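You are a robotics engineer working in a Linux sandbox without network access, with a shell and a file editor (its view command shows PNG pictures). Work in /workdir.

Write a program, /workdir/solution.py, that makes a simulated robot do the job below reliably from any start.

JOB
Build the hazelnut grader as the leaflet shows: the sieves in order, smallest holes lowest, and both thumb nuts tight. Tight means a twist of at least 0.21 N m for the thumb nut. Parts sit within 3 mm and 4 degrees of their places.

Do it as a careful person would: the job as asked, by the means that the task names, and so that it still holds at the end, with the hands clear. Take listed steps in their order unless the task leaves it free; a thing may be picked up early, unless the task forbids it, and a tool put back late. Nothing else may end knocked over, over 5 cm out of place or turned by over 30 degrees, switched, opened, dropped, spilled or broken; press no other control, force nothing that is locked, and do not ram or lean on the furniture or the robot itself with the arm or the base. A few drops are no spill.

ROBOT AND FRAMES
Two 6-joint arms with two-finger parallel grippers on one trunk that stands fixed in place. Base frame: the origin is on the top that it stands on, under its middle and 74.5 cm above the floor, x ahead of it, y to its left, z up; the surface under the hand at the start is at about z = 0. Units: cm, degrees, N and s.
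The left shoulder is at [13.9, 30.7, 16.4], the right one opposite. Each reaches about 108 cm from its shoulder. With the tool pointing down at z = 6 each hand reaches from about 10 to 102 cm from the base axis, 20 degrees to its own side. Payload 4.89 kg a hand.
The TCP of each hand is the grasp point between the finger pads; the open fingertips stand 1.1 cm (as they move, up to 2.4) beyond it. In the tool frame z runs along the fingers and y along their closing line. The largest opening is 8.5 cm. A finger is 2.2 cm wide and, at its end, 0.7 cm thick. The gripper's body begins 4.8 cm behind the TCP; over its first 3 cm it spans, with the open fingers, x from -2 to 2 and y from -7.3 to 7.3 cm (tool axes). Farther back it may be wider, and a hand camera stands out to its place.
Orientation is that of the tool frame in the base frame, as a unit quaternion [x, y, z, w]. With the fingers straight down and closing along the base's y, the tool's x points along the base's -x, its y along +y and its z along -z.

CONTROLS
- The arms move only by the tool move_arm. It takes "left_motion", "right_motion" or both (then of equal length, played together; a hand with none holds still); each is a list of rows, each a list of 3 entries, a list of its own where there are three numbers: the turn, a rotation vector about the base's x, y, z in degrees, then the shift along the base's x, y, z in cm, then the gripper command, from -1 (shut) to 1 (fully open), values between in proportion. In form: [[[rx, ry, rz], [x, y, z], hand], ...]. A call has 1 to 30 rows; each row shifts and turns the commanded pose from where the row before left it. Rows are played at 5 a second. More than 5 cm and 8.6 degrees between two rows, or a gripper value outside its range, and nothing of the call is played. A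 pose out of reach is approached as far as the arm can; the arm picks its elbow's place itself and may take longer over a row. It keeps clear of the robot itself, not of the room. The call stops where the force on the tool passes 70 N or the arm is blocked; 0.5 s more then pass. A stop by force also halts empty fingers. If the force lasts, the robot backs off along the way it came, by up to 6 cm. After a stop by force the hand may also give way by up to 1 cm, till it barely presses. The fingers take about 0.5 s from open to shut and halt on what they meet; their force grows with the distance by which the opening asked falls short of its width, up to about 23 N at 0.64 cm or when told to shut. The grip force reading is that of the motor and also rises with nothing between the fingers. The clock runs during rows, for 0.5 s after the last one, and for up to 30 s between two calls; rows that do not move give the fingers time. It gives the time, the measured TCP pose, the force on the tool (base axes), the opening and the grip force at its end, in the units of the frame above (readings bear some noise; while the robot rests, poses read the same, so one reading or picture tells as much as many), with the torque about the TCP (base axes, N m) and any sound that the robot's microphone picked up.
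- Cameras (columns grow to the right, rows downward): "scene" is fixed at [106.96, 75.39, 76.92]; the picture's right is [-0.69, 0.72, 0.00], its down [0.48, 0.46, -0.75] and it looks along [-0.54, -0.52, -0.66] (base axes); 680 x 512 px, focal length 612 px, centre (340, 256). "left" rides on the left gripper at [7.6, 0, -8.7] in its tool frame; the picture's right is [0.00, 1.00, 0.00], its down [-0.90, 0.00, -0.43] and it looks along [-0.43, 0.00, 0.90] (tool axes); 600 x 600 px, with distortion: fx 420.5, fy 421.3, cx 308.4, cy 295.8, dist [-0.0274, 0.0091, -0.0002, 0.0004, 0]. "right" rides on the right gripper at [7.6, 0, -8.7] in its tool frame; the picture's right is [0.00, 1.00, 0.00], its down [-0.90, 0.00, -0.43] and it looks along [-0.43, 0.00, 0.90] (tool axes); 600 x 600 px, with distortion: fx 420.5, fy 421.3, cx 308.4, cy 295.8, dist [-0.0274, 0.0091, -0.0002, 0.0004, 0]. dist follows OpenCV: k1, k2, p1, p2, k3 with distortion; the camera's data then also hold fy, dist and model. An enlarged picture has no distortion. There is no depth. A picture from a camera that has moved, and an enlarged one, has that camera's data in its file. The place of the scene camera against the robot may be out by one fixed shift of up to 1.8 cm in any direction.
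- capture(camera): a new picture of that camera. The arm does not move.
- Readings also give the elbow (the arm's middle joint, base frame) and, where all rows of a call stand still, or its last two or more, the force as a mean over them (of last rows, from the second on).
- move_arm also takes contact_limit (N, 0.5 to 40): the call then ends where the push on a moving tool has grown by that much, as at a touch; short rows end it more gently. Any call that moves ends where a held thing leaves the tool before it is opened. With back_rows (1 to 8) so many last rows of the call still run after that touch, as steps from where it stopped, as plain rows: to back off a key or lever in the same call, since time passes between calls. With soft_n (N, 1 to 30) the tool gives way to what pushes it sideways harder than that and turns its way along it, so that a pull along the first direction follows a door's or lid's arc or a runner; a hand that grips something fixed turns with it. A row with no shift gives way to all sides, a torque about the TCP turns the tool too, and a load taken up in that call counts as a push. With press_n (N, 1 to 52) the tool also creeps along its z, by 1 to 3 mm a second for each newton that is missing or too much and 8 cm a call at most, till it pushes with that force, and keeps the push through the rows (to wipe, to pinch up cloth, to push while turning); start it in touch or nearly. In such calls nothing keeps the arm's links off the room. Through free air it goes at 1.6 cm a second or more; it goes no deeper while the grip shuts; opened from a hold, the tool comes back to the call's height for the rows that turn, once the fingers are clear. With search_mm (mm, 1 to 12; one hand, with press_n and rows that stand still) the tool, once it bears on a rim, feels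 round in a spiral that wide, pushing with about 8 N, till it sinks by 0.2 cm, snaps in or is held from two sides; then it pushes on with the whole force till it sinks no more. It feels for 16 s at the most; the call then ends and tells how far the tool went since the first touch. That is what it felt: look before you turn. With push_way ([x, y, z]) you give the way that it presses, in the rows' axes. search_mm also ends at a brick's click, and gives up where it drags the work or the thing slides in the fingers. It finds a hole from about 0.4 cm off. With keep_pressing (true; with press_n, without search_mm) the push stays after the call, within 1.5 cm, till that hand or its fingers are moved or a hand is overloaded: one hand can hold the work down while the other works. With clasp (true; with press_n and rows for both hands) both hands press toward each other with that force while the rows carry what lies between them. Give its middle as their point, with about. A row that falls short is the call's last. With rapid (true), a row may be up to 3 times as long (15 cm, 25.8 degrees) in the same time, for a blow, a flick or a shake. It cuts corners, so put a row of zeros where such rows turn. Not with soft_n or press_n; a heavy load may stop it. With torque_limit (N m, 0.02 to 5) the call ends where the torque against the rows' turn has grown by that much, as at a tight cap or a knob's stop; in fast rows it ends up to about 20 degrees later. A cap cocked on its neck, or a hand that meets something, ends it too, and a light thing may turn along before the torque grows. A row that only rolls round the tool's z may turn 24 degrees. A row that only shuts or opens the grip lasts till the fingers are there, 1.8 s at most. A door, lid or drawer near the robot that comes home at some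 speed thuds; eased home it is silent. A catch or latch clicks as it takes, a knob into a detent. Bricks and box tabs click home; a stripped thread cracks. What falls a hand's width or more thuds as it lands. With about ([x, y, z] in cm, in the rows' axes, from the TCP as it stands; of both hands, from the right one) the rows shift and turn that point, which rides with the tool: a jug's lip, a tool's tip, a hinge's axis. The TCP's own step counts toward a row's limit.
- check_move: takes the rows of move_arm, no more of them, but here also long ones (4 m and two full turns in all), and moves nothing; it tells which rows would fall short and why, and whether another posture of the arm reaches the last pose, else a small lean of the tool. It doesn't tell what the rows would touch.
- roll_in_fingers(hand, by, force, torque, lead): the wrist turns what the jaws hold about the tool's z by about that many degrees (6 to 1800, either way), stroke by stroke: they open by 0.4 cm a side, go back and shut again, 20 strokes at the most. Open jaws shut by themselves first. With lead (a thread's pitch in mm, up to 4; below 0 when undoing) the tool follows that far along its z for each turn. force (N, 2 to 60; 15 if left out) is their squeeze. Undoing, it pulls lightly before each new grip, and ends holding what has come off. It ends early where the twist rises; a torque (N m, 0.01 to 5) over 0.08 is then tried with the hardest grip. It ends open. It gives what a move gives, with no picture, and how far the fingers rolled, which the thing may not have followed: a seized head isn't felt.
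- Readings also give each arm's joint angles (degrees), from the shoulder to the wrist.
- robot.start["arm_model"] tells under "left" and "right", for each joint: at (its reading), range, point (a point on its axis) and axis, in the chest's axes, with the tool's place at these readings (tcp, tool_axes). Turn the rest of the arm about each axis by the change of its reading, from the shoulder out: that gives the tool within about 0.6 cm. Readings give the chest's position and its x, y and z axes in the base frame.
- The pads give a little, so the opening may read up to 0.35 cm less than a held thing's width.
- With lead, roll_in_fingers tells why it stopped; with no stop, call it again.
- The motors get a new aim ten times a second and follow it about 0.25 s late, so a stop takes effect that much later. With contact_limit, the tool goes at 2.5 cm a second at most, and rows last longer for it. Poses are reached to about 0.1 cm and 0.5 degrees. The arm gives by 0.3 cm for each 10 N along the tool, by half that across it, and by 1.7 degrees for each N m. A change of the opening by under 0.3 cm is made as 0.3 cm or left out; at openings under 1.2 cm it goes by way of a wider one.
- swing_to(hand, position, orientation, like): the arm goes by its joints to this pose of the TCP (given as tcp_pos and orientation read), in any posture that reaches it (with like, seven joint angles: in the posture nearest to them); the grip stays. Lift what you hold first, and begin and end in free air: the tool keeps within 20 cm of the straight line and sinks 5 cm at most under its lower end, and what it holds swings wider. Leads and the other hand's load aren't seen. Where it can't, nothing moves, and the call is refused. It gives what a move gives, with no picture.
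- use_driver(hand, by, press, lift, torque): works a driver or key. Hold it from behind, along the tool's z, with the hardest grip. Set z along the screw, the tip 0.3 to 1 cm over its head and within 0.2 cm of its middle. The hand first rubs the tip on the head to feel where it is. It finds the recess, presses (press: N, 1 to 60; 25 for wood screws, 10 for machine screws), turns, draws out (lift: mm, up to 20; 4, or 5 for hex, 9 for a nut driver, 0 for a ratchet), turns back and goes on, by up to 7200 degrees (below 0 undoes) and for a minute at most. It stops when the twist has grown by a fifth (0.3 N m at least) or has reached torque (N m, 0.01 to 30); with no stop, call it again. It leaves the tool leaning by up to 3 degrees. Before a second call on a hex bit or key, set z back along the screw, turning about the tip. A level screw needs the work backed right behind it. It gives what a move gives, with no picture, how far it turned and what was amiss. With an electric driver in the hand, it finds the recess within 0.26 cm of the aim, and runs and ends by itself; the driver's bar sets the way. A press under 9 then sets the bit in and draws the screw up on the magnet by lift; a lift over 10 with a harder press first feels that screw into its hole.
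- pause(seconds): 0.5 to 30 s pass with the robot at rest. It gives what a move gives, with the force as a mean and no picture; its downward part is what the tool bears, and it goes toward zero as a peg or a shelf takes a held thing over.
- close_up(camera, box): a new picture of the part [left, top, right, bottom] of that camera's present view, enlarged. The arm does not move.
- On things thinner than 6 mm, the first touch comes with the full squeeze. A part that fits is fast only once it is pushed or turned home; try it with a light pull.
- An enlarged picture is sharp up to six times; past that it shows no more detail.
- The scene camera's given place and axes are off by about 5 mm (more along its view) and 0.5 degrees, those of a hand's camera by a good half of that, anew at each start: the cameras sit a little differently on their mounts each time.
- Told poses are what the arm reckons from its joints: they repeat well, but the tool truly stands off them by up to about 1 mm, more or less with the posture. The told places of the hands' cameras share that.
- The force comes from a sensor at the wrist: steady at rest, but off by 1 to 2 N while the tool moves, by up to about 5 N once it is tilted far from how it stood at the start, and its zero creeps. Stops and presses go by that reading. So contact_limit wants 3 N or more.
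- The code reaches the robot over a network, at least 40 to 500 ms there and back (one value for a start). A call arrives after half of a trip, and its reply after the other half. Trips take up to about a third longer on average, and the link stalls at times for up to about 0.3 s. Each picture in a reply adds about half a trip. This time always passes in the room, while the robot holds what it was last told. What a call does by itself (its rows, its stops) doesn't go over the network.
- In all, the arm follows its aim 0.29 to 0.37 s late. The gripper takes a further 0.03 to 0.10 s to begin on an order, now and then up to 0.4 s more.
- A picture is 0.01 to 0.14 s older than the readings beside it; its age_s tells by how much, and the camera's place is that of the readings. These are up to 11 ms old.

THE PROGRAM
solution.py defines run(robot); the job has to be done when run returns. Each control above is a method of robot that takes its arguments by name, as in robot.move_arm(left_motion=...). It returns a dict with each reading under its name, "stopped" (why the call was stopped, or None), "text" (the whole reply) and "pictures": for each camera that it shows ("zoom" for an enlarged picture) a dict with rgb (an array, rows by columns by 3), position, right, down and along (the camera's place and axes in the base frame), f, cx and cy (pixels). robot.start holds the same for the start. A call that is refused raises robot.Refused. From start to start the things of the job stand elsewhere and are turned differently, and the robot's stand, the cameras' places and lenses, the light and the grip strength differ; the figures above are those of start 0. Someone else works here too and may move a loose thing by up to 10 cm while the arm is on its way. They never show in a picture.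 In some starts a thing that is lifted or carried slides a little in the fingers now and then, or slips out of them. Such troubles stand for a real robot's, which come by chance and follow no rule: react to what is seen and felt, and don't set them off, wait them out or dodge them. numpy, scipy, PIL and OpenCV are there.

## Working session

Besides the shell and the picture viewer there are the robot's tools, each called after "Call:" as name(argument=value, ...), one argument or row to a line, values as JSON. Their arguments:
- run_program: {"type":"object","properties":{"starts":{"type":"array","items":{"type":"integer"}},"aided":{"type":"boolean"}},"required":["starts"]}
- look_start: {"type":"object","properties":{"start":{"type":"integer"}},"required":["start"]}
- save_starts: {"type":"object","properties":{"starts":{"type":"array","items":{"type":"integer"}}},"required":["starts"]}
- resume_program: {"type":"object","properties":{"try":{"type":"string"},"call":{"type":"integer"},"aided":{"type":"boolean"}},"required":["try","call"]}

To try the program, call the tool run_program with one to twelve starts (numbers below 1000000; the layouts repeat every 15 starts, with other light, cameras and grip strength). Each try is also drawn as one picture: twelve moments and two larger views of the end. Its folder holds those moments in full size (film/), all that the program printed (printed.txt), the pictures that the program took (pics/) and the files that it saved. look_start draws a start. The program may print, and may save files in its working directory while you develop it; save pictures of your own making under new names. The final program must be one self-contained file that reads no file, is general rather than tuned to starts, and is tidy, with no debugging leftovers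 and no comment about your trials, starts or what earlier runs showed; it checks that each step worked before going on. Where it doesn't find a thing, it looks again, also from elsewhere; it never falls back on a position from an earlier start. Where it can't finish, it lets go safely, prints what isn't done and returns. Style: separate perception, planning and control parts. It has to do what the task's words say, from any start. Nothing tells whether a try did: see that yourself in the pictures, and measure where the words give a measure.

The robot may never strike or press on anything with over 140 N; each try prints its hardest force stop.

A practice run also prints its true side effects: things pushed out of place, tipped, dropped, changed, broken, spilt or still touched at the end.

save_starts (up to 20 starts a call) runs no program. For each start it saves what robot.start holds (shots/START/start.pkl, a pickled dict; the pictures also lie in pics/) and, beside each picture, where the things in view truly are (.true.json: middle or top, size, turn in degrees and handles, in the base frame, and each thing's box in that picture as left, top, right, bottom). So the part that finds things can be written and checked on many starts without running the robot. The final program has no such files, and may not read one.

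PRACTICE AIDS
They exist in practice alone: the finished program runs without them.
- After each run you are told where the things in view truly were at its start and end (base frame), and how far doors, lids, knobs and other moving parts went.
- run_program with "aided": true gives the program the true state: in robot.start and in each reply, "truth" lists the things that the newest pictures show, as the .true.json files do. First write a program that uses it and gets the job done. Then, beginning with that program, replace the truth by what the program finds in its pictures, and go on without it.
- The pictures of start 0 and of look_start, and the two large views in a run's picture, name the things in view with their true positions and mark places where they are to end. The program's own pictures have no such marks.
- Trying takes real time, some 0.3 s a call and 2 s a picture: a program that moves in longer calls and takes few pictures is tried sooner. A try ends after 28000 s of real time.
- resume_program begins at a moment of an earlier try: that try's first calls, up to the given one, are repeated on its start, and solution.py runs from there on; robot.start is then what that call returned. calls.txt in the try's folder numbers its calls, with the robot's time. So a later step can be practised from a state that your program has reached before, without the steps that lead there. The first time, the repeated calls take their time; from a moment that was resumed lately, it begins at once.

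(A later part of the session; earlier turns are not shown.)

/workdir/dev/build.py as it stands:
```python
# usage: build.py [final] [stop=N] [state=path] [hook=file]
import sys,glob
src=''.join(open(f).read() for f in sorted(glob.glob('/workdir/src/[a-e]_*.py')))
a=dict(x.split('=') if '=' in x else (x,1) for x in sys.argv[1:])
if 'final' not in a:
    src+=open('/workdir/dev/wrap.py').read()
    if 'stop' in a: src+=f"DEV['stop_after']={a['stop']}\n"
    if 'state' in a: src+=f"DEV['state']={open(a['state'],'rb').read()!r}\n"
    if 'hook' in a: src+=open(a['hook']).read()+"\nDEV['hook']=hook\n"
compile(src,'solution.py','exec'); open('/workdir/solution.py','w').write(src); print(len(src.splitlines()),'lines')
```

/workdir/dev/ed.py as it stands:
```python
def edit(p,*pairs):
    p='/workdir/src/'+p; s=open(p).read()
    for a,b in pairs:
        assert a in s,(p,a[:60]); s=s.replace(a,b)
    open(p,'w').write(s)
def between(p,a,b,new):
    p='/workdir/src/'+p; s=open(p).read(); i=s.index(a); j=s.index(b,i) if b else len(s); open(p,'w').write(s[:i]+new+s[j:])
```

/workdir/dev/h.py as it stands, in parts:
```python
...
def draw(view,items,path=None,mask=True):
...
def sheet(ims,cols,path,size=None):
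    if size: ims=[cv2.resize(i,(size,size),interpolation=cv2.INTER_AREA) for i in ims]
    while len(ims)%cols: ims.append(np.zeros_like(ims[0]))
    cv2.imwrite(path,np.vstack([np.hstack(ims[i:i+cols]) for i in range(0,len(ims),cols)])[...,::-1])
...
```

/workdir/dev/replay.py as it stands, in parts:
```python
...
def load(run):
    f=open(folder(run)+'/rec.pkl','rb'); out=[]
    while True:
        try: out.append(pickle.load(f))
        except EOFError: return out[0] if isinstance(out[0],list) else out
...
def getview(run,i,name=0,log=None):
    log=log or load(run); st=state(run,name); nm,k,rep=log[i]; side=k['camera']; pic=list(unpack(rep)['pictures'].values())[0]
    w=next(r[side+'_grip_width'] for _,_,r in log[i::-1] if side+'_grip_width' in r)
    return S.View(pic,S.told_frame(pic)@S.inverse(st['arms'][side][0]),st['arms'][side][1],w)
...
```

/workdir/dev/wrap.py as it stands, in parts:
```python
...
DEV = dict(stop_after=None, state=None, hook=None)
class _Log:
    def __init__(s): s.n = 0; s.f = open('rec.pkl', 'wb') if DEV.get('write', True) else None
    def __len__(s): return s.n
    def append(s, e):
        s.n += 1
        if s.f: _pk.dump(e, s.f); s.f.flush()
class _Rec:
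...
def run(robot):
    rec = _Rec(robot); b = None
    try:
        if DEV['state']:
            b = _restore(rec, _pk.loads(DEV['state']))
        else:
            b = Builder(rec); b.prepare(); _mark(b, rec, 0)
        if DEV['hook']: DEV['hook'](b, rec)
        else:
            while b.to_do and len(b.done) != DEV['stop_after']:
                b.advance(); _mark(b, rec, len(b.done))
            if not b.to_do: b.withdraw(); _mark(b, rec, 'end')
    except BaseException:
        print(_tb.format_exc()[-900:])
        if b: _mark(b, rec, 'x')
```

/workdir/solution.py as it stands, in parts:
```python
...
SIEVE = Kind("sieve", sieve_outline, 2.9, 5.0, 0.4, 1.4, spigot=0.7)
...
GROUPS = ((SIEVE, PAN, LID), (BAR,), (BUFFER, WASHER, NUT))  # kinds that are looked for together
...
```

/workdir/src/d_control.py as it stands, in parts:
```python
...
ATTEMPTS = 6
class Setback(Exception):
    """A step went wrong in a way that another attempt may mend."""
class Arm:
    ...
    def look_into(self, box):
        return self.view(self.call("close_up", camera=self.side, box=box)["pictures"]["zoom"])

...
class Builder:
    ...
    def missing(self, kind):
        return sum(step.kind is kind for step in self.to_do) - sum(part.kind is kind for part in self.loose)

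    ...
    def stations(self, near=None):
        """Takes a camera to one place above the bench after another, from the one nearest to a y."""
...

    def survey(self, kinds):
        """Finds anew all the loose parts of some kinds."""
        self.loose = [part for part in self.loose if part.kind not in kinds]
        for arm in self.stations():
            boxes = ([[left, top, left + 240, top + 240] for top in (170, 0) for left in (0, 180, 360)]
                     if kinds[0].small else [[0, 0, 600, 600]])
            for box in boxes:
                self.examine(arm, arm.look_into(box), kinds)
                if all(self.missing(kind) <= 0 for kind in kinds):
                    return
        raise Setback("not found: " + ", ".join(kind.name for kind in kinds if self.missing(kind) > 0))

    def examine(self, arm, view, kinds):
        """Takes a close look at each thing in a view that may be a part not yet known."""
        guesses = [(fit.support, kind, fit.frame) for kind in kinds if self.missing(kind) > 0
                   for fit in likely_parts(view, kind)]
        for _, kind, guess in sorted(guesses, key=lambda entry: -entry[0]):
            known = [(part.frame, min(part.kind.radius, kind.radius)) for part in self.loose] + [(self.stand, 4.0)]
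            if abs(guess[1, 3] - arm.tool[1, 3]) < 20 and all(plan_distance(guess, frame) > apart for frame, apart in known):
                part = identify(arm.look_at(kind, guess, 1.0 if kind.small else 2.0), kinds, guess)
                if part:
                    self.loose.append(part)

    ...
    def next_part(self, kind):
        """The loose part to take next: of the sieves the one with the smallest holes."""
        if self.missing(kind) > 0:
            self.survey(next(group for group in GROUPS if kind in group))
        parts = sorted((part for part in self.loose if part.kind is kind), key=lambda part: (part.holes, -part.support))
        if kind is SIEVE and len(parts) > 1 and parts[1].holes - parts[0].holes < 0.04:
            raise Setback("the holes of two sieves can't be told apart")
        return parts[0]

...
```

View /workdir/tmp/m.png

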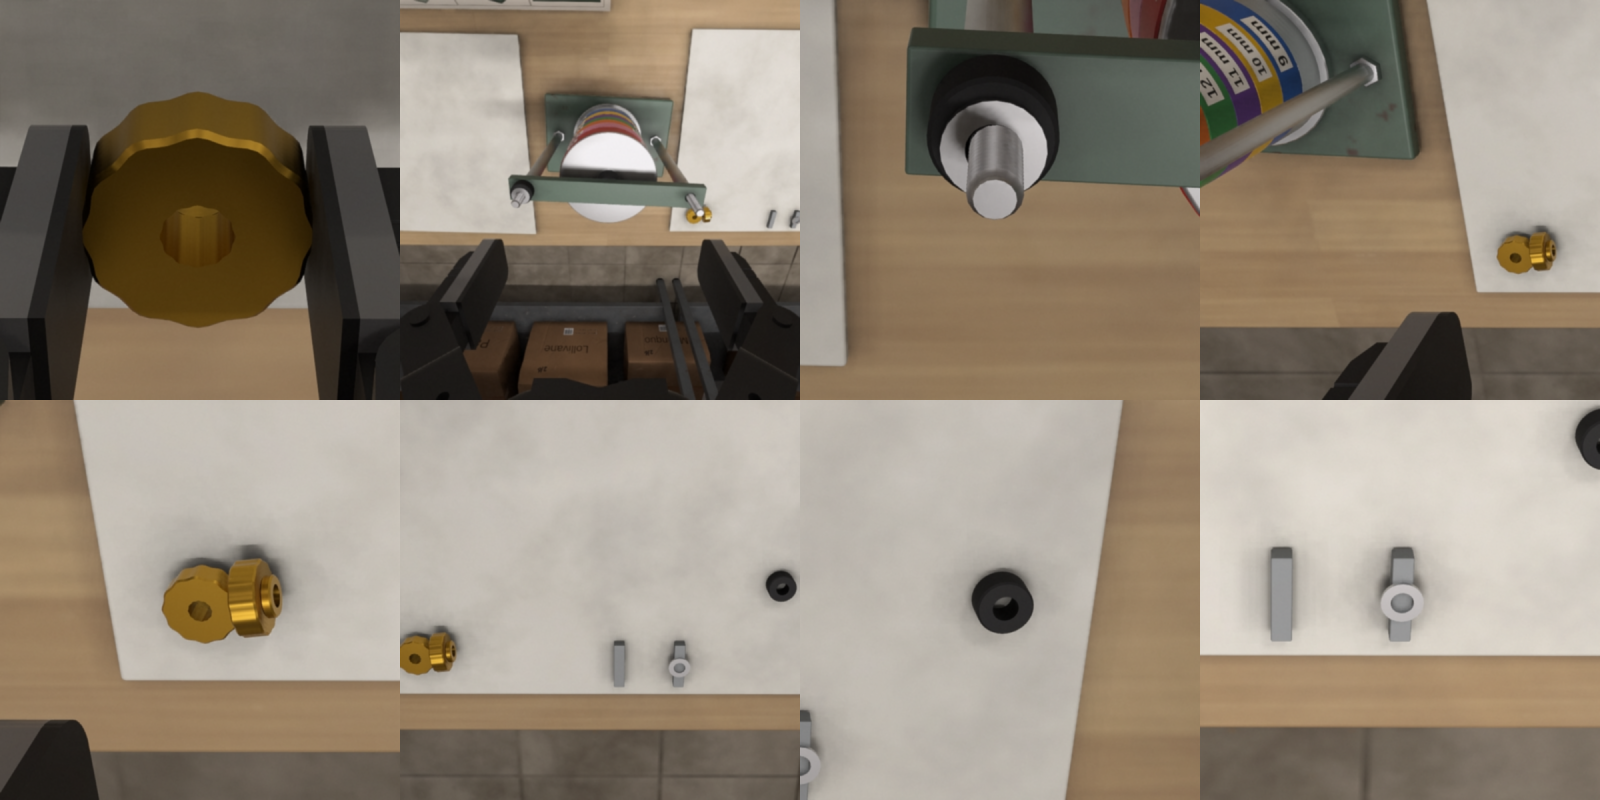

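```bash
cd /workdir/dev; cat > p1.py <<'E'
from ed import *
between('d_control.py','''    def survey(self, kinds):''','''    def examine(''','''    def has_enough(self, kind):
        """Whether the next part of a kind can be chosen; a sieve only can be when all are known."""
        return self.missing(kind) <= 0 if kind is SIEVE else any(part.kind is kind for part in self.loose)

    def survey(self, kind):
        """Finds anew the loose parts of a kind, and those that are looked for along with them."""
        kinds = next(group for group in GROUPS if kind in group)
        self.loose = [part for part in self.loose if part.kind not in kinds]
        boxes = ([[left, top, left + 240, top + 240] for top in (170, 0) for left in (0, 180, 360)]
                 if kind.small else [[0, 0, 600, 600]])
        for arm in self.stations():
            for box in boxes:
                self.examine(arm, arm.look_into(box), kinds)
                if all(self.missing(each) <= 0 for each in kinds):
                    return
            if self.has_enough(kind):
                return
        raise Setback(f"a {kind.name} is nowhere to be seen")

''')
edit('d_control.py',('''        if self.missing(kind) > 0:
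            self.survey(next(group for group in GROUPS if kind in group))
''','''        if not self.has_enough(kind):
            self.survey(kind)
'''))
s=open('/workdir/dev/wrap.py').read()
s=s.replace("class _Log:","""import builtins as _bi
def print(*a):
    if not DEV.get('write', True): return _bi.print(*a)
    with open('log.txt', 'a') as f: _bi.print(*a, file=f)
    if str(a[0]).startswith(('Setback', 'Giv', '== end', '== x')): _bi.print(str(a[0])[:70])
class _Log:""")
s=s.replace("    rec = _Rec(robot); b = None\n","    rec = _Rec(robot); b = None; globals()['ATTEMPTS'] = DEV.get('attempts', ATTEMPTS)\n")
open('/workdir/dev/wrap.py','w').write(s)
s=open('/workdir/dev/build.py').read()
s=s.replace("    if 'stop' in a","    if 'attempts' in a: src+=f\"DEV['attempts']={a['attempts']}\\n\"\n    if 'stop' in a")
open('/workdir/dev/build.py','w').write(s)
E
python p1.py; cd ..; python dev/build.py attempts=3; python -m pyflakes solution.py 2>&1 | head; free -m
```

```text
1443 lines
python3.13: No module named pyflakes
               total        used        free      shared  buff/cache   available
Mem:            3984         319        3309          13         578        3665
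Swap:              0           0           0
```

Call:
run_program(
  starts=[15,17,18,19,20,21,22,23,24,25],
  aided=true,
)

```text
start 15: the program ran to its end; ended at 225 s after 91 calls; force stops 0; side effects: none; picture: runs/014_start15/film.png
truly, at the start (base frame, cm): sieve stand middle [45.9, 15.5, 13.0], turned 90.0 degrees; catch pan middle [60.4, -4.4, 2.3], turned 92.0 degrees; sieve middle [38.4, -5.2, 2.3], turned 92.0 degrees; sieve middle [50.9, 33.5, 2.3], turned 90.0 degrees; sieve middle [61.2, -26.4, 2.3], turned 92.0 degrees; sieve middle [37.9, 47.0, 2.3], turned 90.0 degrees; sieve middle [39.2, -27.2, 2.3], turned 92.0 degrees; sieve middle [49.8, -15.8, 2.3], turned 92.0 degrees; sieve middle [50.9, 47.0, 2.3], turned 90.0 degrees; sieve lid middle [37.9, 33.5, 2.2], turned 90.0 degrees; clamp bar middle [42.9, 58.0, 1.3], turned -180.0 degrees; rubber buffer middle [56.4, 58.0, 1.4], turned 90.0 degrees; washer middle [62.9, 46.5, 1.7], turned 90.0 degrees; rubber buffer middle [62.4, 58.0, 1.4], turned 90.0 degrees; washer middle [62.9, 51.0, 1.7], turned 90.0 degrees; thumb nut middle [61.9, 31.5, 1.5], turned 90.0 degrees
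truly, at the end (base frame, cm): sieve stand middle [45.9, 15.5, 13.0], turned 90.0 degrees; catch pan middle [55.6, -3.4, 2.3], turned 79.0 degrees; sieve middle [38.4, -5.2, 2.3], turned 92.0 degrees; sieve middle [50.9, 33.5, 2.3], turned 90.0 degrees; sieve middle [61.2, -26.4, 2.3], turned 92.0 degrees; sieve middle [37.9, 47.0, 2.3], turned 90.0 degrees; sieve middle [39.2, -27.2, 2.3], turned 92.0 degrees; sieve middle [49.8, -15.8, 2.3], turned 92.0 degrees; sieve middle [50.9, 47.0, 2.3], turned 90.0 degrees; sieve lid middle [37.9, 33.5, 2.2], turned 90.0 degrees; clamp bar middle [42.9, 58.0, 1.3], turned -180.0 degrees; rubber buffer middle [56.4, 58.0, 1.4], turned 90.0 degrees; washer middle [62.9, 46.5, 1.7], turned 90.0 degrees; rubber buffer middle [62.4, 58.0, 1.4], turned 90.0 degrees; washer middle [62.9, 51.0, 1.7], turned 90.0 degrees; thumb nut middle [61.9, 31.5, 1.5], turned 90.0 degrees
Setback: the catch pan is no longer under the fingers.
Setback: the catch pan slipped out of the fingers.
== x call 91 t 224.8

start 17: the program ran to its end; ended at 768 s after 383 calls; force stops 0; side effects: gr buffer0 is still touched; picture: runs/014_start17/film.png
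truly, at the start (base frame, cm): sieve stand middle [47.1, 15.2, 13.0], turned 89.0 degrees; catch pan middle [61.0, -2.7, 2.3], turned 90.0 degrees; sieve middle [39.0, -2.6, 2.3], turned 90.0 degrees; sieve middle [50.9, 33.5, 2.3], turned 90.0 degrees; sieve middle [61.0, -24.7, 2.3], turned 90.0 degrees; sieve middle [37.9, 47.0, 2.3], turned 90.0 degrees; sieve middle [39.0, -24.6, 2.3], turned 90.0 degrees; sieve middle [50.0, -13.6, 2.3], turned 90.0 degrees; sieve middle [50.9, 47.0, 2.3], turned 90.0 degrees; sieve lid middle [37.9, 33.5, 2.2], turned 90.0 degrees; clamp bar middle [42.9, 58.0, 1.3], turned -180.0 degrees; rubber buffer middle [56.4, 58.0, 1.4], turned 90.0 degrees; washer middle [62.9, 46.5, 1.7], turned 90.0 degrees; rubber buffer middle [62.4, 58.0, 1.4], turned 90.0 degrees; washer middle [62.9, 51.0, 1.7], turned 90.0 degrees; thumb nut middle [61.9, 31.5, 1.5], turned 90.0 degrees
truly, at the end (base frame, cm): sieve stand middle [47.1, 15.2, 13.0], turned 89.0 degrees; catch pan middle [47.1, 15.3, 3.1], turned 163.0 degrees; sieve middle [47.2, 15.4, 5.3], turned 89.0 degrees; sieve middle [47.2, 15.4, 7.5], turned 89.0 degrees; sieve middle [47.2, 15.5, 9.7], turned 89.0 degrees; sieve middle [47.3, 15.5, 11.9], turned 89.0 degrees; sieve middle [47.3, 15.6, 14.1], turned 89.0 degrees; sieve middle [47.2, 15.6, 16.3], turned 89.0 degrees; sieve middle [47.3, 15.5, 18.5], turned 89.0 degrees; sieve lid middle [47.3, 15.5, 20.6], turned 120.0 degrees; clamp bar middle [47.1, 15.3, 22.6], turned -91.0 degrees; rubber buffer middle [56.4, 58.1, 3.3], turned 90.0 degrees; washer middle [62.9, 46.5, 1.7], turned 90.0 degrees; rubber buffer middle [62.3, 58.2, 1.4], turned 90.0 degrees; washer middle [62.9, 51.0, 1.7], turned 90.0 degrees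; thumb nut middle [61.9, 31.5, 1.5], turned 90.0 degrees
Setback: the rubber buffer can't be made out in the fingers.
Setback: the rubber buffer can't be made out in the fingers.
== x call 383 t 768.3

start 18: the program ran to its end; ended at 1098 s after 496 calls; force stops 0; side effects: none; picture: runs/014_start18/film.png
truly, at the start (base frame, cm): sieve stand middle [46.4, 15.3, 13.0], turned 88.0 degrees; catch pan middle [60.8, -4.8, 2.3], turned 92.0 degrees; sieve middle [38.9, -5.4, 2.3], turned 92.0 degrees; sieve middle [50.9, 33.5, 2.3], turned 90.0 degrees; sieve middle [61.5, -26.8, 2.3], turned 92.0 degrees; sieve middle [37.9, 47.0, 2.3], turned 90.0 degrees; sieve middle [39.5, -27.4, 2.3], turned 92.0 degrees; sieve middle [50.2, -16.1, 2.3], turned 92.0 degrees; sieve middle [50.9, 47.0, 2.3], turned 90.0 degrees; sieve lid middle [37.9, 33.5, 2.2], turned 90.0 degrees; clamp bar middle [42.9, 58.0, 1.3], turned -180.0 degrees; rubber buffer middle [56.4, 58.0, 1.4], turned 90.0 degrees; washer middle [62.9, 46.5, 1.7], turned 90.0 degrees; rubber buffer middle [62.4, 58.0, 1.4], turned 90.0 degrees; washer middle [62.9, 51.0, 1.7], turned 90.0 degrees; thumb nut middle [61.9, 31.5, 1.5], turned 90.0 degrees
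truly, at the end (base frame, cm): sieve stand middle [46.4, 15.3, 13.0], turned 88.0 degrees; catch pan middle [46.4, 15.3, 3.1], turned 166.0 degrees; sieve middle [46.4, 15.3, 5.3], turned 88.0 degrees; sieve middle [46.5, 15.3, 7.5], turned 88.0 degrees; sieve middle [46.5, 15.3, 9.7], turned 88.0 degrees; sieve middle [46.4, 15.3, 11.9], turned 88.0 degrees; sieve middle [46.4, 15.3, 14.1], turned 87.0 degrees; sieve middle [46.4, 15.3, 16.3], turned 88.0 degrees; sieve middle [46.4, 15.3, 18.5], turned 88.0 degrees; sieve lid middle [46.3, 15.3, 20.6], turned 118.0 degrees; clamp bar middle [46.4, 15.3, 22.6], turned -92.0 degrees; rubber buffer middle [46.7, 23.2, 23.6], turned 87.0 degrees; washer middle [46.7, 23.1, 24.2], turned 88.0 degrees; rubber buffer middle [46.0, 7.6, 23.6], turned 3.0 degrees; washer middle [46.1, 7.6, 24.2], turned 88.0 degrees; thumb nut middle [46.0, 7.6, 25.4], turned 98.0 degrees
Setback: the rubber buffer slipped out of the fingers.
== end call 496 t 1098.0

start 19: the program ran to its end; ended at 966 s after 479 calls; force stops 1, the hardest at 70 N; side effects: none; picture: runs/014_start19/film.png
truly, at the start (base frame, cm): sieve stand middle [45.9, 15.5, 13.0], turned 90.0 degrees; catch pan middle [58.2, -2.5, 2.3], turned 89.0 degrees; sieve middle [36.2, -2.2, 2.3], turned 89.0 degrees; sieve middle [50.9, 33.5, 2.3], turned 90.0 degrees; sieve middle [58.0, -24.5, 2.3], turned 89.0 degrees; sieve middle [37.9, 47.0, 2.3], turned 90.0 degrees; sieve middle [36.0, -24.2, 2.3], turned 89.0 degrees; sieve middle [47.1, -13.3, 2.3], turned 89.0 degrees; sieve middle [50.9, 47.0, 2.3], turned 90.0 degrees; sieve lid middle [37.9, 33.5, 2.2], turned 90.0 degrees; clamp bar middle [42.9, 58.0, 1.3], turned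 -180.0 degrees; rubber buffer middle [56.4, 58.0, 1.4], turned 90.0 degrees; washer middle [62.9, 46.5, 1.7], turned 90.0 degrees; rubber buffer middle [62.4, 58.0, 1.4], turned 90.0 degrees; washer middle [62.9, 51.0, 1.7], turned 90.0 degrees; thumb nut middle [61.9, 31.5, 1.5], turned 90.0 degrees
truly, at the end (base frame, cm): sieve stand middle [45.9, 15.5, 13.0], turned 90.0 degrees; catch pan middle [45.9, 15.4, 3.1], turned 14.0 degrees; sieve middle [45.8, 15.4, 5.3], turned 90.0 degrees; sieve middle [45.9, 15.3, 7.5], turned 90.0 degrees; sieve middle [45.9, 15.3, 9.7], turned 90.0 degrees; sieve middle [45.9, 15.3, 11.9], turned 90.0 degrees; sieve middle [45.9, 15.3, 14.1], turned 90.0 degrees; sieve middle [45.9, 15.4, 16.3], turned 90.0 degrees; sieve middle [46.0, 15.4, 18.5], turned 90.0 degrees; sieve lid middle [45.9, 15.4, 20.6], turned 60.0 degrees; clamp bar middle [45.9, 15.4, 22.6], turned 90.0 degrees; rubber buffer middle [45.9, 23.2, 23.6], turned 90.0 degrees; washer middle [45.9, 7.7, 24.2], turned 90.0 degrees; rubber buffer middle [45.8, 7.6, 23.6], turned 93.0 degrees; washer middle [45.9, 23.3, 24.2], turned 90.0 degrees; thumb nut middle [61.9, 31.5, 1.5], turned 90.0 degrees
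Setback: the rubber buffer can't be made out in the fingers.
Setback: the left arm fell short: stopped in row 3 (left hand): the fo
Setback: the left arm fell short: out of reach.
== x call 479 t 965.7

start 20: the program ran to its end; ended at 633 s after 254 calls; force stops 0; side effects: none; picture: runs/014_start20/film.png
truly, at the start (base frame, cm): sieve stand middle [45.9, 15.5, 13.0], turned 90.0 degrees; catch pan middle [60.8, -3.5, 2.3], turned 91.0 degrees; sieve middle [38.8, -3.8, 2.3], turned 91.0 degrees; sieve middle [50.9, 33.5, 2.3], turned 90.0 degrees; sieve middle [61.0, -25.5, 2.3], turned 91.0 degrees; sieve middle [37.9, 47.0, 2.3], turned 90.0 degrees; sieve middle [39.1, -25.8, 2.3], turned 91.0 degrees; sieve middle [49.9, -14.7, 2.3], turned 91.0 degrees; sieve middle [50.9, 47.0, 2.3], turned 90.0 degrees; sieve lid middle [37.9, 33.5, 2.2], turned 90.0 degrees; clamp bar middle [42.9, 58.0, 1.3], turned -180.0 degrees; rubber buffer middle [56.4, 58.0, 1.4], turned 90.0 degrees; washer middle [62.9, 46.5, 1.7], turned 90.0 degrees; rubber buffer middle [62.4, 58.0, 1.4], turned 90.0 degrees; washer middle [62.9, 51.0, 1.7], turned 90.0 degrees; thumb nut middle [61.9, 31.5, 1.5], turned 90.0 degrees
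truly, at the end (base frame, cm): sieve stand middle [45.9, 15.5, 13.0], turned 90.0 degrees; catch pan middle [45.8, 15.5, 3.1], turned 164.0 degrees; sieve middle [45.7, 15.5, 5.3], turned 90.0 degrees; sieve middle [45.6, 15.5, 7.5], turned 91.0 degrees; sieve middle [45.6, 15.5, 9.7], turned 91.0 degrees; sieve middle [45.5, 15.5, 11.9], turned 91.0 degrees; sieve middle [45.4, 15.6, 14.1], turned 90.0 degrees; sieve middle [45.4, 15.6, 16.3], turned 90.0 degrees; sieve middle [50.9, 47.0, 2.3], turned 90.0 degrees; sieve lid middle [37.9, 33.5, 2.2], turned 90.0 degrees; clamp bar middle [42.9, 58.0, 1.3], turned -180.0 degrees; rubber buffer middle [56.4, 58.0, 1.4], turned 90.0 degrees; washer middle [62.9, 46.5, 1.7], turned 90.0 degrees; rubber buffer middle [62.4, 58.0, 1.4], turned 90.0 degrees; washer middle [62.9, 51.0, 1.7], turned 90.0 degrees; thumb nut middle [61.9, 31.5, 1.5], turned 90.0 degrees
Setback: the sieve sits askew.
Setback: the sieve sits askew.
== x call 254 t 632.2

start 21: the program ran to its end; ended at 1132 s after 528 calls; force stops 0; side effects: none; picture: runs/014_start21/film.png
truly, at the start (base frame, cm): sieve stand middle [45.9, 15.5, 13.0], turned 90.0 degrees; catch pan middle [60.3, -3.2, 2.3], turned 94.0 degrees; sieve middle [38.4, -4.7, 2.3], turned 94.0 degrees; sieve middle [50.9, 33.5, 2.3], turned 90.0 degrees; sieve middle [61.8, -25.2, 2.3], turned 94.0 degrees; sieve middle [37.9, 47.0, 2.3], turned 90.0 degrees; sieve middle [39.9, -26.7, 2.3], turned 94.0 degrees; sieve middle [50.1, -15.0, 2.3], turned 94.0 degrees; sieve middle [50.9, 47.0, 2.3], turned 90.0 degrees; sieve lid middle [37.9, 33.5, 2.2], turned 90.0 degrees; clamp bar middle [42.9, 58.0, 1.3], turned -180.0 degrees;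 rubber buffer middle [56.4, 58.0, 1.4], turned 90.0 degrees; washer middle [62.9, 46.5, 1.7], turned 90.0 degrees; rubber buffer middle [62.4, 58.0, 1.4], turned 90.0 degrees; washer middle [62.9, 51.0, 1.7], turned 90.0 degrees; thumb nut middle [61.9, 31.5, 1.5], turned 90.0 degrees
truly, at the end (base frame, cm): sieve stand middle [45.9, 15.5, 13.0], turned 90.0 degrees; catch pan middle [45.9, 15.5, 3.1], turned 19.0 degrees; sieve middle [45.9, 15.5, 5.3], turned 90.0 degrees; sieve middle [45.9, 15.6, 7.5], turned 90.0 degrees; sieve middle [45.9, 15.6, 9.7], turned 90.0 degrees; sieve middle [46.0, 15.6, 11.9], turned 89.0 degrees; sieve middle [46.0, 15.6, 14.1], turned 90.0 degrees; sieve middle [46.0, 15.7, 16.3], turned 90.0 degrees; sieve middle [46.0, 15.7, 18.5], turned 90.0 degrees; sieve lid middle [45.9, 15.7, 20.6], turned 60.0 degrees; clamp bar middle [45.9, 15.5, 22.6], turned 90.0 degrees; rubber buffer middle [45.8, 23.2, 23.6], turned 90.0 degrees; washer middle [45.9, 23.3, 24.2], turned 89.0 degrees; rubber buffer middle [45.8, 7.6, 23.6], turned 91.0 degrees; washer middle [45.9, 7.7, 24.2], turned 68.0 degrees; thumb nut middle [45.9, 23.3, 25.4], turned 110.0 degrees
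Setback: the clamp bar sits askew.
Setback: the rubber buffer can't be made out in the fingers.
== end call 528 t 1131.6

start 22: the program ran to its end; ended at 590 s after 247 calls; force stops 0; side effects: none; picture: runs/014_start22/film.png
truly, at the start (base frame, cm): sieve stand middle [46.5, 15.3, 13.0], turned 89.0 degrees; catch pan middle [60.8, -4.5, 2.3], turned 89.0 degrees; sieve middle [38.8, -4.3, 2.3], turned 89.0 degrees; sieve middle [50.9, 33.5, 2.3], turned 90.0 degrees; sieve middle [60.5, -26.5, 2.3], turned 89.0 degrees; sieve middle [37.9, 47.0, 2.3], turned 90.0 degrees; sieve middle [38.5, -26.3, 2.3], turned 89.0 degrees; sieve middle [49.7, -15.4, 2.3], turned 89.0 degrees; sieve middle [50.9, 47.0, 2.3], turned 90.0 degrees; sieve lid middle [37.9, 33.5, 2.2], turned 90.0 degrees; clamp bar middle [42.9, 58.0, 1.3], turned -180.0 degrees; rubber buffer middle [56.4, 58.0, 1.4], turned 90.0 degrees; washer middle [62.9, 46.5, 1.7], turned 90.0 degrees; rubber buffer middle [62.4, 58.0, 1.4], turned 90.0 degrees; washer middle [62.9, 51.0, 1.7], turned 90.0 degrees; thumb nut middle [61.9, 31.5, 1.5], turned 90.0 degrees
truly, at the end (base frame, cm): sieve stand middle [46.5, 15.3, 13.0], turned 89.0 degrees; catch pan middle [46.6, 15.3, 3.1], turned 164.0 degrees; sieve middle [46.7, 15.3, 5.3], turned 89.0 degrees; sieve middle [46.7, 15.3, 7.5], turned 89.0 degrees; sieve middle [46.8, 15.3, 9.7], turned 89.0 degrees; sieve middle [46.9, 15.3, 11.9], turned 89.0 degrees; sieve middle [47.0, 15.3, 14.1], turned 89.0 degrees; sieve middle [47.0, 15.3, 16.3], turned 89.0 degrees; sieve middle [50.9, 47.0, 2.3], turned 90.0 degrees; sieve lid middle [37.9, 33.5, 2.2], turned 90.0 degrees; clamp bar middle [42.9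, 58.0, 1.3], turned -180.0 degrees; rubber buffer middle [56.4, 58.0, 1.4], turned 90.0 degrees; washer middle [62.9, 46.5, 1.7], turned 90.0 degrees; rubber buffer middle [62.4, 58.0, 1.4], turned 90.0 degrees; washer middle [62.9, 51.0, 1.7], turned 90.0 degrees; thumb nut middle [61.9, 31.5, 1.5], turned 90.0 degrees
Setback: the sieve sits askew.
Setback: the sieve sits askew.
== x call 247 t 589.6

start 23: the program ran to its end; ended at 1069 s after 492 calls; force stops 0; side effects: none; picture: runs/014_start23/film.png
truly, at the start (base frame, cm): sieve stand middle [47.6, 15.3, 13.0], turned 88.0 degrees; catch pan middle [60.7, -4.8, 2.3], turned 87.0 degrees; sieve middle [38.7, -3.7, 2.3], turned 87.0 degrees; sieve middle [50.9, 33.5, 2.3], turned 90.0 degrees; sieve middle [59.6, -26.8, 2.3], turned 87.0 degrees; sieve middle [37.9, 47.0, 2.3], turned 90.0 degrees; sieve middle [37.6, -25.6, 2.3], turned 87.0 degrees; sieve middle [49.1, -15.2, 2.3], turned 87.0 degrees; sieve middle [50.9, 47.0, 2.3], turned 90.0 degrees; sieve lid middle [37.9, 33.5, 2.2], turned 90.0 degrees; clamp bar middle [42.9, 58.0, 1.3], turned -180.0 degrees; rubber buffer middle [56.4, 58.0, 1.4], turned 90.0 degrees; washer middle [62.9, 46.5, 1.7], turned 90.0 degrees; rubber buffer middle [62.4, 58.0, 1.4], turned 90.0 degrees; washer middle [62.9, 51.0, 1.7], turned 90.0 degrees; thumb nut middle [61.9, 31.5, 1.5], turned 90.0 degrees
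truly, at the end (base frame, cm): sieve stand middle [47.6, 15.3, 13.0], turned 88.0 degrees; catch pan middle [47.7, 15.3, 3.1], turned 160.0 degrees; sieve middle [47.7, 15.2, 5.3], turned 88.0 degrees; sieve middle [47.8, 15.3, 7.5], turned 87.0 degrees; sieve middle [47.8, 15.3, 9.7], turned 88.0 degrees; sieve middle [47.8, 15.3, 11.9], turned 88.0 degrees; sieve middle [47.9, 15.3, 14.1], turned 88.0 degrees; sieve middle [47.9, 15.3, 16.3], turned 88.0 degrees; sieve middle [47.9, 15.2, 18.5], turned 88.0 degrees; sieve lid middle [47.8, 15.2, 20.6], turned 118.0 degrees; clamp bar middle [47.6, 15.3, 22.6], turned -92.0 degrees; rubber buffer middle [47.9, 23.1, 23.6], turned 88.0 degrees; washer middle [47.3, 7.5, 24.2], turned 88.0 degrees; rubber buffer middle [47.3, 7.5, 23.6], turned 88.0 degrees; washer middle [47.9, 23.1, 24.2], turned 88.0 degrees; thumb nut middle [47.9, 23.1, 25.4], turned 107.0 degrees
Setback: the sieve is no longer under the fingers.
== end call 492 t 1069.4

start 24: the program ran to its end; ended at 1410 s after 518 calls; force stops 0; side effects: none; picture: runs/014_start24/film.png
truly, at the start (base frame, cm): sieve stand middle [45.9, 15.5, 13.0], turned 90.0 degrees; catch pan middle [58.9, -3.1, 2.3], turned 89.0 degrees; sieve middle [36.9, -2.6, 2.3], turned 89.0 degrees; sieve middle [50.9, 33.5, 2.3], turned 90.0 degrees; sieve middle [58.4, -25.1, 2.3], turned 89.0 degrees; sieve middle [37.9, 47.0, 2.3], turned 90.0 degrees; sieve middle [36.4, -24.6, 2.3], turned 89.0 degrees; sieve middle [47.7, -13.9, 2.3], turned 89.0 degrees; sieve middle [50.9, 47.0, 2.3], turned 90.0 degrees; sieve lid middle [37.9, 33.5, 2.2], turned 90.0 degrees; clamp bar middle [42.9, 58.0, 1.3], turned -180.0 degrees; rubber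 buffer middle [56.4, 58.0, 1.4], turned 90.0 degrees; washer middle [62.9, 46.5, 1.7], turned 90.0 degrees; rubber buffer middle [62.4, 58.0, 1.4], turned 90.0 degrees; washer middle [62.9, 51.0, 1.7], turned 90.0 degrees; thumb nut middle [61.9, 31.5, 1.5], turned 90.0 degrees
truly, at the end (base frame, cm): sieve stand middle [45.9, 15.5, 13.0], turned 90.0 degrees; catch pan middle [45.9, 15.5, 3.1], turned 13.0 degrees; sieve middle [45.9, 15.6, 5.3], turned 90.0 degrees; sieve middle [45.9, 15.6, 7.5], turned 90.0 degrees; sieve middle [46.0, 15.6, 9.7], turned 90.0 degrees; sieve middle [46.0, 15.7, 11.9], turned 90.0 degrees; sieve middle [46.0, 15.7, 14.1], turned 90.0 degrees; sieve middle [46.0, 15.7, 16.3], turned 90.0 degrees; sieve middle [45.9, 15.7, 18.5], turned 90.0 degrees; sieve lid middle [45.9, 15.6, 20.6], turned 60.0 degrees; clamp bar middle [45.9, 15.6, 22.6], turned 90.0 degrees; rubber buffer middle [45.9, 23.3, 23.6], turned 90.0 degrees; rubber buffer middle [45.9, 7.7, 23.6], turned 90.0 degrees; washer middle [45.8, 23.3, 24.2], turned 90.0 degrees; thumb nut middle [45.9, 23.3, 25.4], turned 111.0 degrees; thumb nut middle [45.9, 7.7, 25.4], turned 113.0 degrees
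Setback: the sieve is no longer under the fingers.
Setback: the thumb nut slipped out of the fingers.
== end call 518 t 1409.5

start 25: the program ran to its end; ended at 1186 s after 578 calls; force stops 0; side effects: gr buffer0 is still touched; picture: runs/014_start25/film.png
truly, at the start (base frame, cm): sieve stand middle [50.6, 15.4, 13.0], turned 93.0 degrees; catch pan middle [61.3, -5.1, 2.3], turned 84.0 degrees; sieve middle [39.4, -3.0, 2.3], turned 84.0 degrees; sieve middle [50.9, 33.5, 2.3], turned 90.0 degrees; sieve middle [59.1, -27.0, 2.3], turned 84.0 degrees; sieve middle [37.9, 47.0, 2.3], turned 90.0 degrees; sieve middle [37.2, -24.9, 2.3], turned 84.0 degrees; sieve middle [49.2, -15.0, 2.3], turned 84.0 degrees; sieve middle [50.9, 47.0, 2.3], turned 90.0 degrees; sieve lid middle [37.9, 33.5, 2.2], turned 90.0 degrees; clamp bar middle [42.9, 58.0, 1.3], turned -180.0 degrees; rubber buffer middle [56.4, 58.0, 1.4], turned 90.0 degrees; washer middle [62.9, 46.5, 1.7], turned 90.0 degrees; rubber buffer middle [62.4, 58.0, 1.4], turned 90.0 degrees; washer middle [62.9, 51.0, 1.7], turned 90.0 degrees; thumb nut middle [61.9, 31.5, 1.5], turned 90.0 degrees
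truly, at the end (base frame, cm): sieve stand middle [50.6, 15.4, 13.0], turned 93.0 degrees; catch pan middle [50.7, 15.4, 3.1], turned 16.0 degrees; sieve middle [50.8, 15.3, 5.3], turned 94.0 degrees; sieve middle [50.9, 15.3, 7.5], turned 94.0 degrees; sieve middle [51.0, 15.3, 9.7], turned 93.0 degrees; sieve middle [51.0, 15.3, 11.9], turned 92.0 degrees; sieve middle [51.0, 15.2, 14.1], turned 93.0 degrees; sieve middle [51.0, 15.1, 16.3], turned 93.0 degrees; sieve middle [51.0, 15.2, 18.5], turned 92.0 degrees; sieve lid middle [37.8, 33.4, 2.2], turned 90.0 degrees; clamp bar middle [50.7, 15.3, 22.6], turned 92.0 degrees; rubber buffer middle [50.2, 23.1, 28.3], turned 93.0 degrees; washer middle [62.9, 46.5, 1.7], turned 90.0 degrees; rubber buffer middle [51.0, 7.5, 23.6], turned 93.0 degrees; washer middle [62.9, 51.0, 1.7], turned 90.0 degrees; thumb nut middle [61.9, 31.5, 1.5], turned 90.0 degrees
Setback: the catch pan won't go into its place.
Setback: the catch pan won't go into its place.
Setback: the sieve slipped out of the fingers.
Setback: the sieve sits askew.
Setback: the sieve sits askew.
Setback: the lid slipped out of the fingers.
Setback: the rubber buffer can't be made out in the fingers.
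Setback: the rubber buffer can't be made out in the fingers.
== x call 578 t 1185.3
```

```bash
cd /workdir; ls -la --time-style=full-iso runs/014_*/solution.py runs/014_*/film -d | awk '{print $7,$9}' | cut -c1-8,19- | tr '\n' ' '; echo; tail -22 runs/014_start23/log.txt | cut -c1-330; echo ----; grep -v '^==' runs/014_start22/log.txt | head -16 | cut -c1-100; echo; tail -3 runs/014_start15/log.txt | cut -c1-200
```

```text
21:39:09 runs/014_start15/film 21:28:22 runs/014_start15/solution.py 22:05:54 runs/014_start17/film 21:28:51 runs/014_start17/solution.py 22:25:14 runs/014_start18/film 21:28:55 runs/014_start18/solution.py 22:17:53 runs/014_start19/film 21:28:54 runs/014_start19/solution.py 21:59:43 runs/014_start20/film 21:28:23 runs/014_start20/solution.py 22:28:51 runs/014_start21/film 21:29:26 runs/014_start21/solution.py 21:57:38 runs/014_start22/film 21:28:19 runs/014_start22/solution.py 22:25:45 runs/014_start23/film 21:29:21 runs/014_start23/solution.py 22:39:28 runs/014_start24/film 21:28:19 runs/014_start24/solution.py 22:25:11 runs/014_start25/film 21:28:51 runs/014_start25/solution.py 
== 12 call 362 t 718.9
   down [-0.03 -0.06  0.3 ] 0.4 True
   placed [-0.04  0.   -0.05] 0.5 0.71
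== 13 call 389 t 763.8
   down [-0.03  0.03  0.37] 0.3 True
   placed [ 0.04  0.01 -0.03] 0.4 0.74
== 14 call 414 t 806.5
   down [-0.01 -0.06  0.73] 0.2 True
   placed [ 0.03 -0.01  0.65] 0.1 0.85
None 0]]
fingers rolled: 1070.0
strokes: 7 [47.3   7.51 27.48] 0.8265300124835913
   placed [-0.04 -0.03  0.3 ] 1.1 0.79
== 15 call 451 t 931.5
   down [-0.01 -0.05  0.72] 0.3 True
   placed [ 0.03 -0.04  0.66] 0.1 0.83
None 0]]
fingers rolled: 1060.0
strokes: 7 [47.87 23.1  27.36] 0.826184160642403
   placed [-0.04 -0.01  0.29] 0.2 0.85
== 16 call 489 t 1059.8
== end call 492 t 1069.4
----
   down [-0.06 -0.02  0.04] 0.1 True
   placed [0.06 0.   0.04] 0.2 0.66
   down [ 0.01 -0.04  0.02] 0.2 True
   placed [ 0.15 -0.01  0.05] 0.2 0.94
   down [ 0.06 -0.03  0.05] 0.0 True
   placed [ 0.25 -0.02  0.03] 0.1 0.94
   down [ 0.02 -0.02  0.  ] 0.2 True
   placed [ 0.32 -0.02  0.06] 0.1 0.96
   down [ 0.05 -0.02  0.04] 0.0 True
   placed [ 0.37 -0.03  0.04] 0.1 0.94
   down [0.02 0.01 0.04] 0.0 True
   placed [0.45 0.05 0.05] 0.1 0.9
   down [ 0.01 -0.06  0.02] 0.2 True
   placed [0.55 0.06 0.06] 0.1 0.9
Setback: the sieve sits askew.
   placed [0.54 0.05 0.04] 0.2 0.78

<run_path>.Setback: the catch pan is no longer under the fingers

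== x call 91 t 224.8
```

```bash
cd /workdir; ls runs/014_start23/film | tr '\n' ' '; python dev/replay.py 14_23 436 452 | cut -c1-160; cat > dev/u4.py <<'E'
from replay import *
log=load('14_23')
for i,(n,k,r) in enumerate(log):
    if n=='roll_in_fingers': print(i,k,r['stopped'],[l for l in r['text'].split('\n') if not l.startswith(('right_','chest','left_e','left_j'))])
print([t for t in log[489][2]['truth'] if t['centre'][2]>22])
ims=[]
for i in (451,489):
    ims.append(H.draw(getview('14_23',i,0,log),[],mask=False))
for i in range(452,470):
    if log[i][0]=='capture': print(i)
H.sheet(ims,2,'/workdir/tmp/m.png')
E
python dev/u4.py | cut -c1-1100
```

```text
00_0s.png 01_45s.png 02_78s.png 03_116s.png 04_173s.png 05_254s.png 06_317s.png 07_442s.png 08_609s.png 09_797s.png 10_930s.png 11_1069s.png 436 move_ l 847.0 [47.38, 7.54, 27.83] yaw -1.7 tilt 0.3 w 2.79 F [-0.5, -0.1, 0.5] T [0.03, -0.08, 0.02] stopped in row 11 (left hand): the force on the tool c
437 close_up l [229, 288, 386, 445]
438 move_ l 849.5 [47.38, 7.54, 27.83] yaw -1.7 tilt 0.3 w 4.59 F [-0.5, 0.0, 0.4] T [-0.02, -0.08, 0.02] 
439 move_ l 851.5 [47.38, 7.55, 32.89] yaw -1.7 tilt 0.3 w 4.59 F [-0.1, 0.3, -0.6] T [-0.04, -0.03, 0.01] 
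440 close_up l [245, 236, 376, 367]
441 move_ l 854.5 [47.24, 3.1, 32.64] yaw -2.2 tilt 0.2 w 4.59 F [-0.1, 0.2, 0.3] T [-0.05, -0.03, 0.02] 
442 close_up l [360, 247, 480, 367]
443 move_ l 856.6 [47.59, 12.11, 32.73] yaw -2.2 tilt 0.2 w 4.59 F [0.2, -0.2, 0.2] T [0.02, 0.0, 0.03] 
444 close_up l [137, 245, 257, 365]
445 move_ l 860.1 [47.4, 7.59, 30.61] yaw -2.2 tilt 0.2 w 4.59 F [-0.4, 0.1, 0.3] T [-0.04, -0.08, 0.03] 
446 move_ l 862.1 [47.41, 7.6, 29.35] yaw -2.2 tilt 0.2 w 4.59 F [-0.5, 0.3, 0.4] T [-0.05, -0.08, 0.01] 
447 close_up l [245, 277, 370, 402]
448 move_ l 864.6 [47.42, 7.6, 27.78] yaw -2.2 tilt 0.2 w 4.59 F [-0.3, -0.4, -0.1] T [0.03, -0.06, 0.03] 
449 roll_ l 929.6 [47.3, 7.51, 27.48] yaw -171.5 tilt 0.8 w 4.22 F [-0.4, 0.0, 0.2] T [-0.02, -0.08, 0.02] 
450 move_ l 931.5 [47.27, 7.5, 32.49] yaw -171.5 tilt 0.8 w 4.22 F [-0.5, -0.4, -0.5] T [0.02, -0.1, 0.0] 
451 close_up l [240, 233, 374, 368]
452 move_ l 933.9 [47.29, 7.53, 33.0] yaw -171.5 tilt 0.8 w 4.22 F [-0.4, -0.3, -0.6] T [0.04, -0.08, 0.02] 
449 {'hand': 'left', 'by': 1800.0, 'torque': 0.3, 'lead': np.float64(1.5)} None ['t: 929.6', 'left_tcp_pos: [47.3, 7.51, 27.48]', 'left_orientation: [0.997, 0.074, -0.006, -0.004]', 'left_wrist_force: [-0.4, 0.0, 0.2]', 'left_mean force: [-0.2, 0.14, 0.03]', 'left_torque: [-0.02, -0.08, 0.02]', 'left_grip_width: 4.22', 'left_finger_force: 0.0', 'fingers rolled: 1070.0', 'strokes: 7']
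487 {'hand': 'left', 'by': 1800.0, 'torque': 0.3, 'lead': np.float64(1.5)} None ['t: 1057.8', 'left_tcp_pos: [47.87, 23.1, 27.36]', 'left_orientation: [0.989, 0.149, -0.006, -0.004]', 'left_wrist_force: [-0.2, -0.5, 0.2]', 'left_mean force: [-0.27, -0.27, 0.2]', 'left_torque: [0.04, -0.06, 0.0]', 'left_grip_width: 4.22', 'left_finger_force: 0.0', 'fingers rolled: 1060.0', 'strokes: 7']
[{'name': 'clamp bar', 'centre': [47.6, 15.3, 22.6], 'size': [18.4, 2.2, 1.0], 'yaw': -92.0, 'tilt': 0, 'foot_top_z': [22.1, 23.1]}, {'name': 'rubber buffer', 'centre': [47.9, 23.1, 23.6], 'size': [2.0, 2.0, 1.1], 'yaw': 88.0, 'tilt': 0, 'foot_top_z': [23.1, 24.2]}, {'name': 'washer', 'centre': [47.3, 7.5, 24.2], 'size': [1.6, 1.6, 0.2], 'yaw': 88.0, 'tilt': 0, 'foot_top_z': [24.2, 24.3]}, {'name': 'rubber buffer', 'centre': [47.3, 7.5, 23.6], 'size': [2.0, 2.0, 1.1], 'yaw': 88.0, 'tilt': 0, 'foot_top_z': [23.1, 24.2]}, {'name': 'washer', 'centre': [47.9, 23.1, 24.2], 'size': [1.6, 1.6, 0.2], 'yaw': 88.0, 'tilt': 0, 'foot_top_z': [24.2, 24.3]}, {'name': 'thumb nut', 'centre': [47.9, 23.1, 25.4], 'size': [2.8, 2.8, 1.4], 'yaw': 107.0, 'tilt': 0, 'foot_top_z': [24.7, 26.1]}]
```

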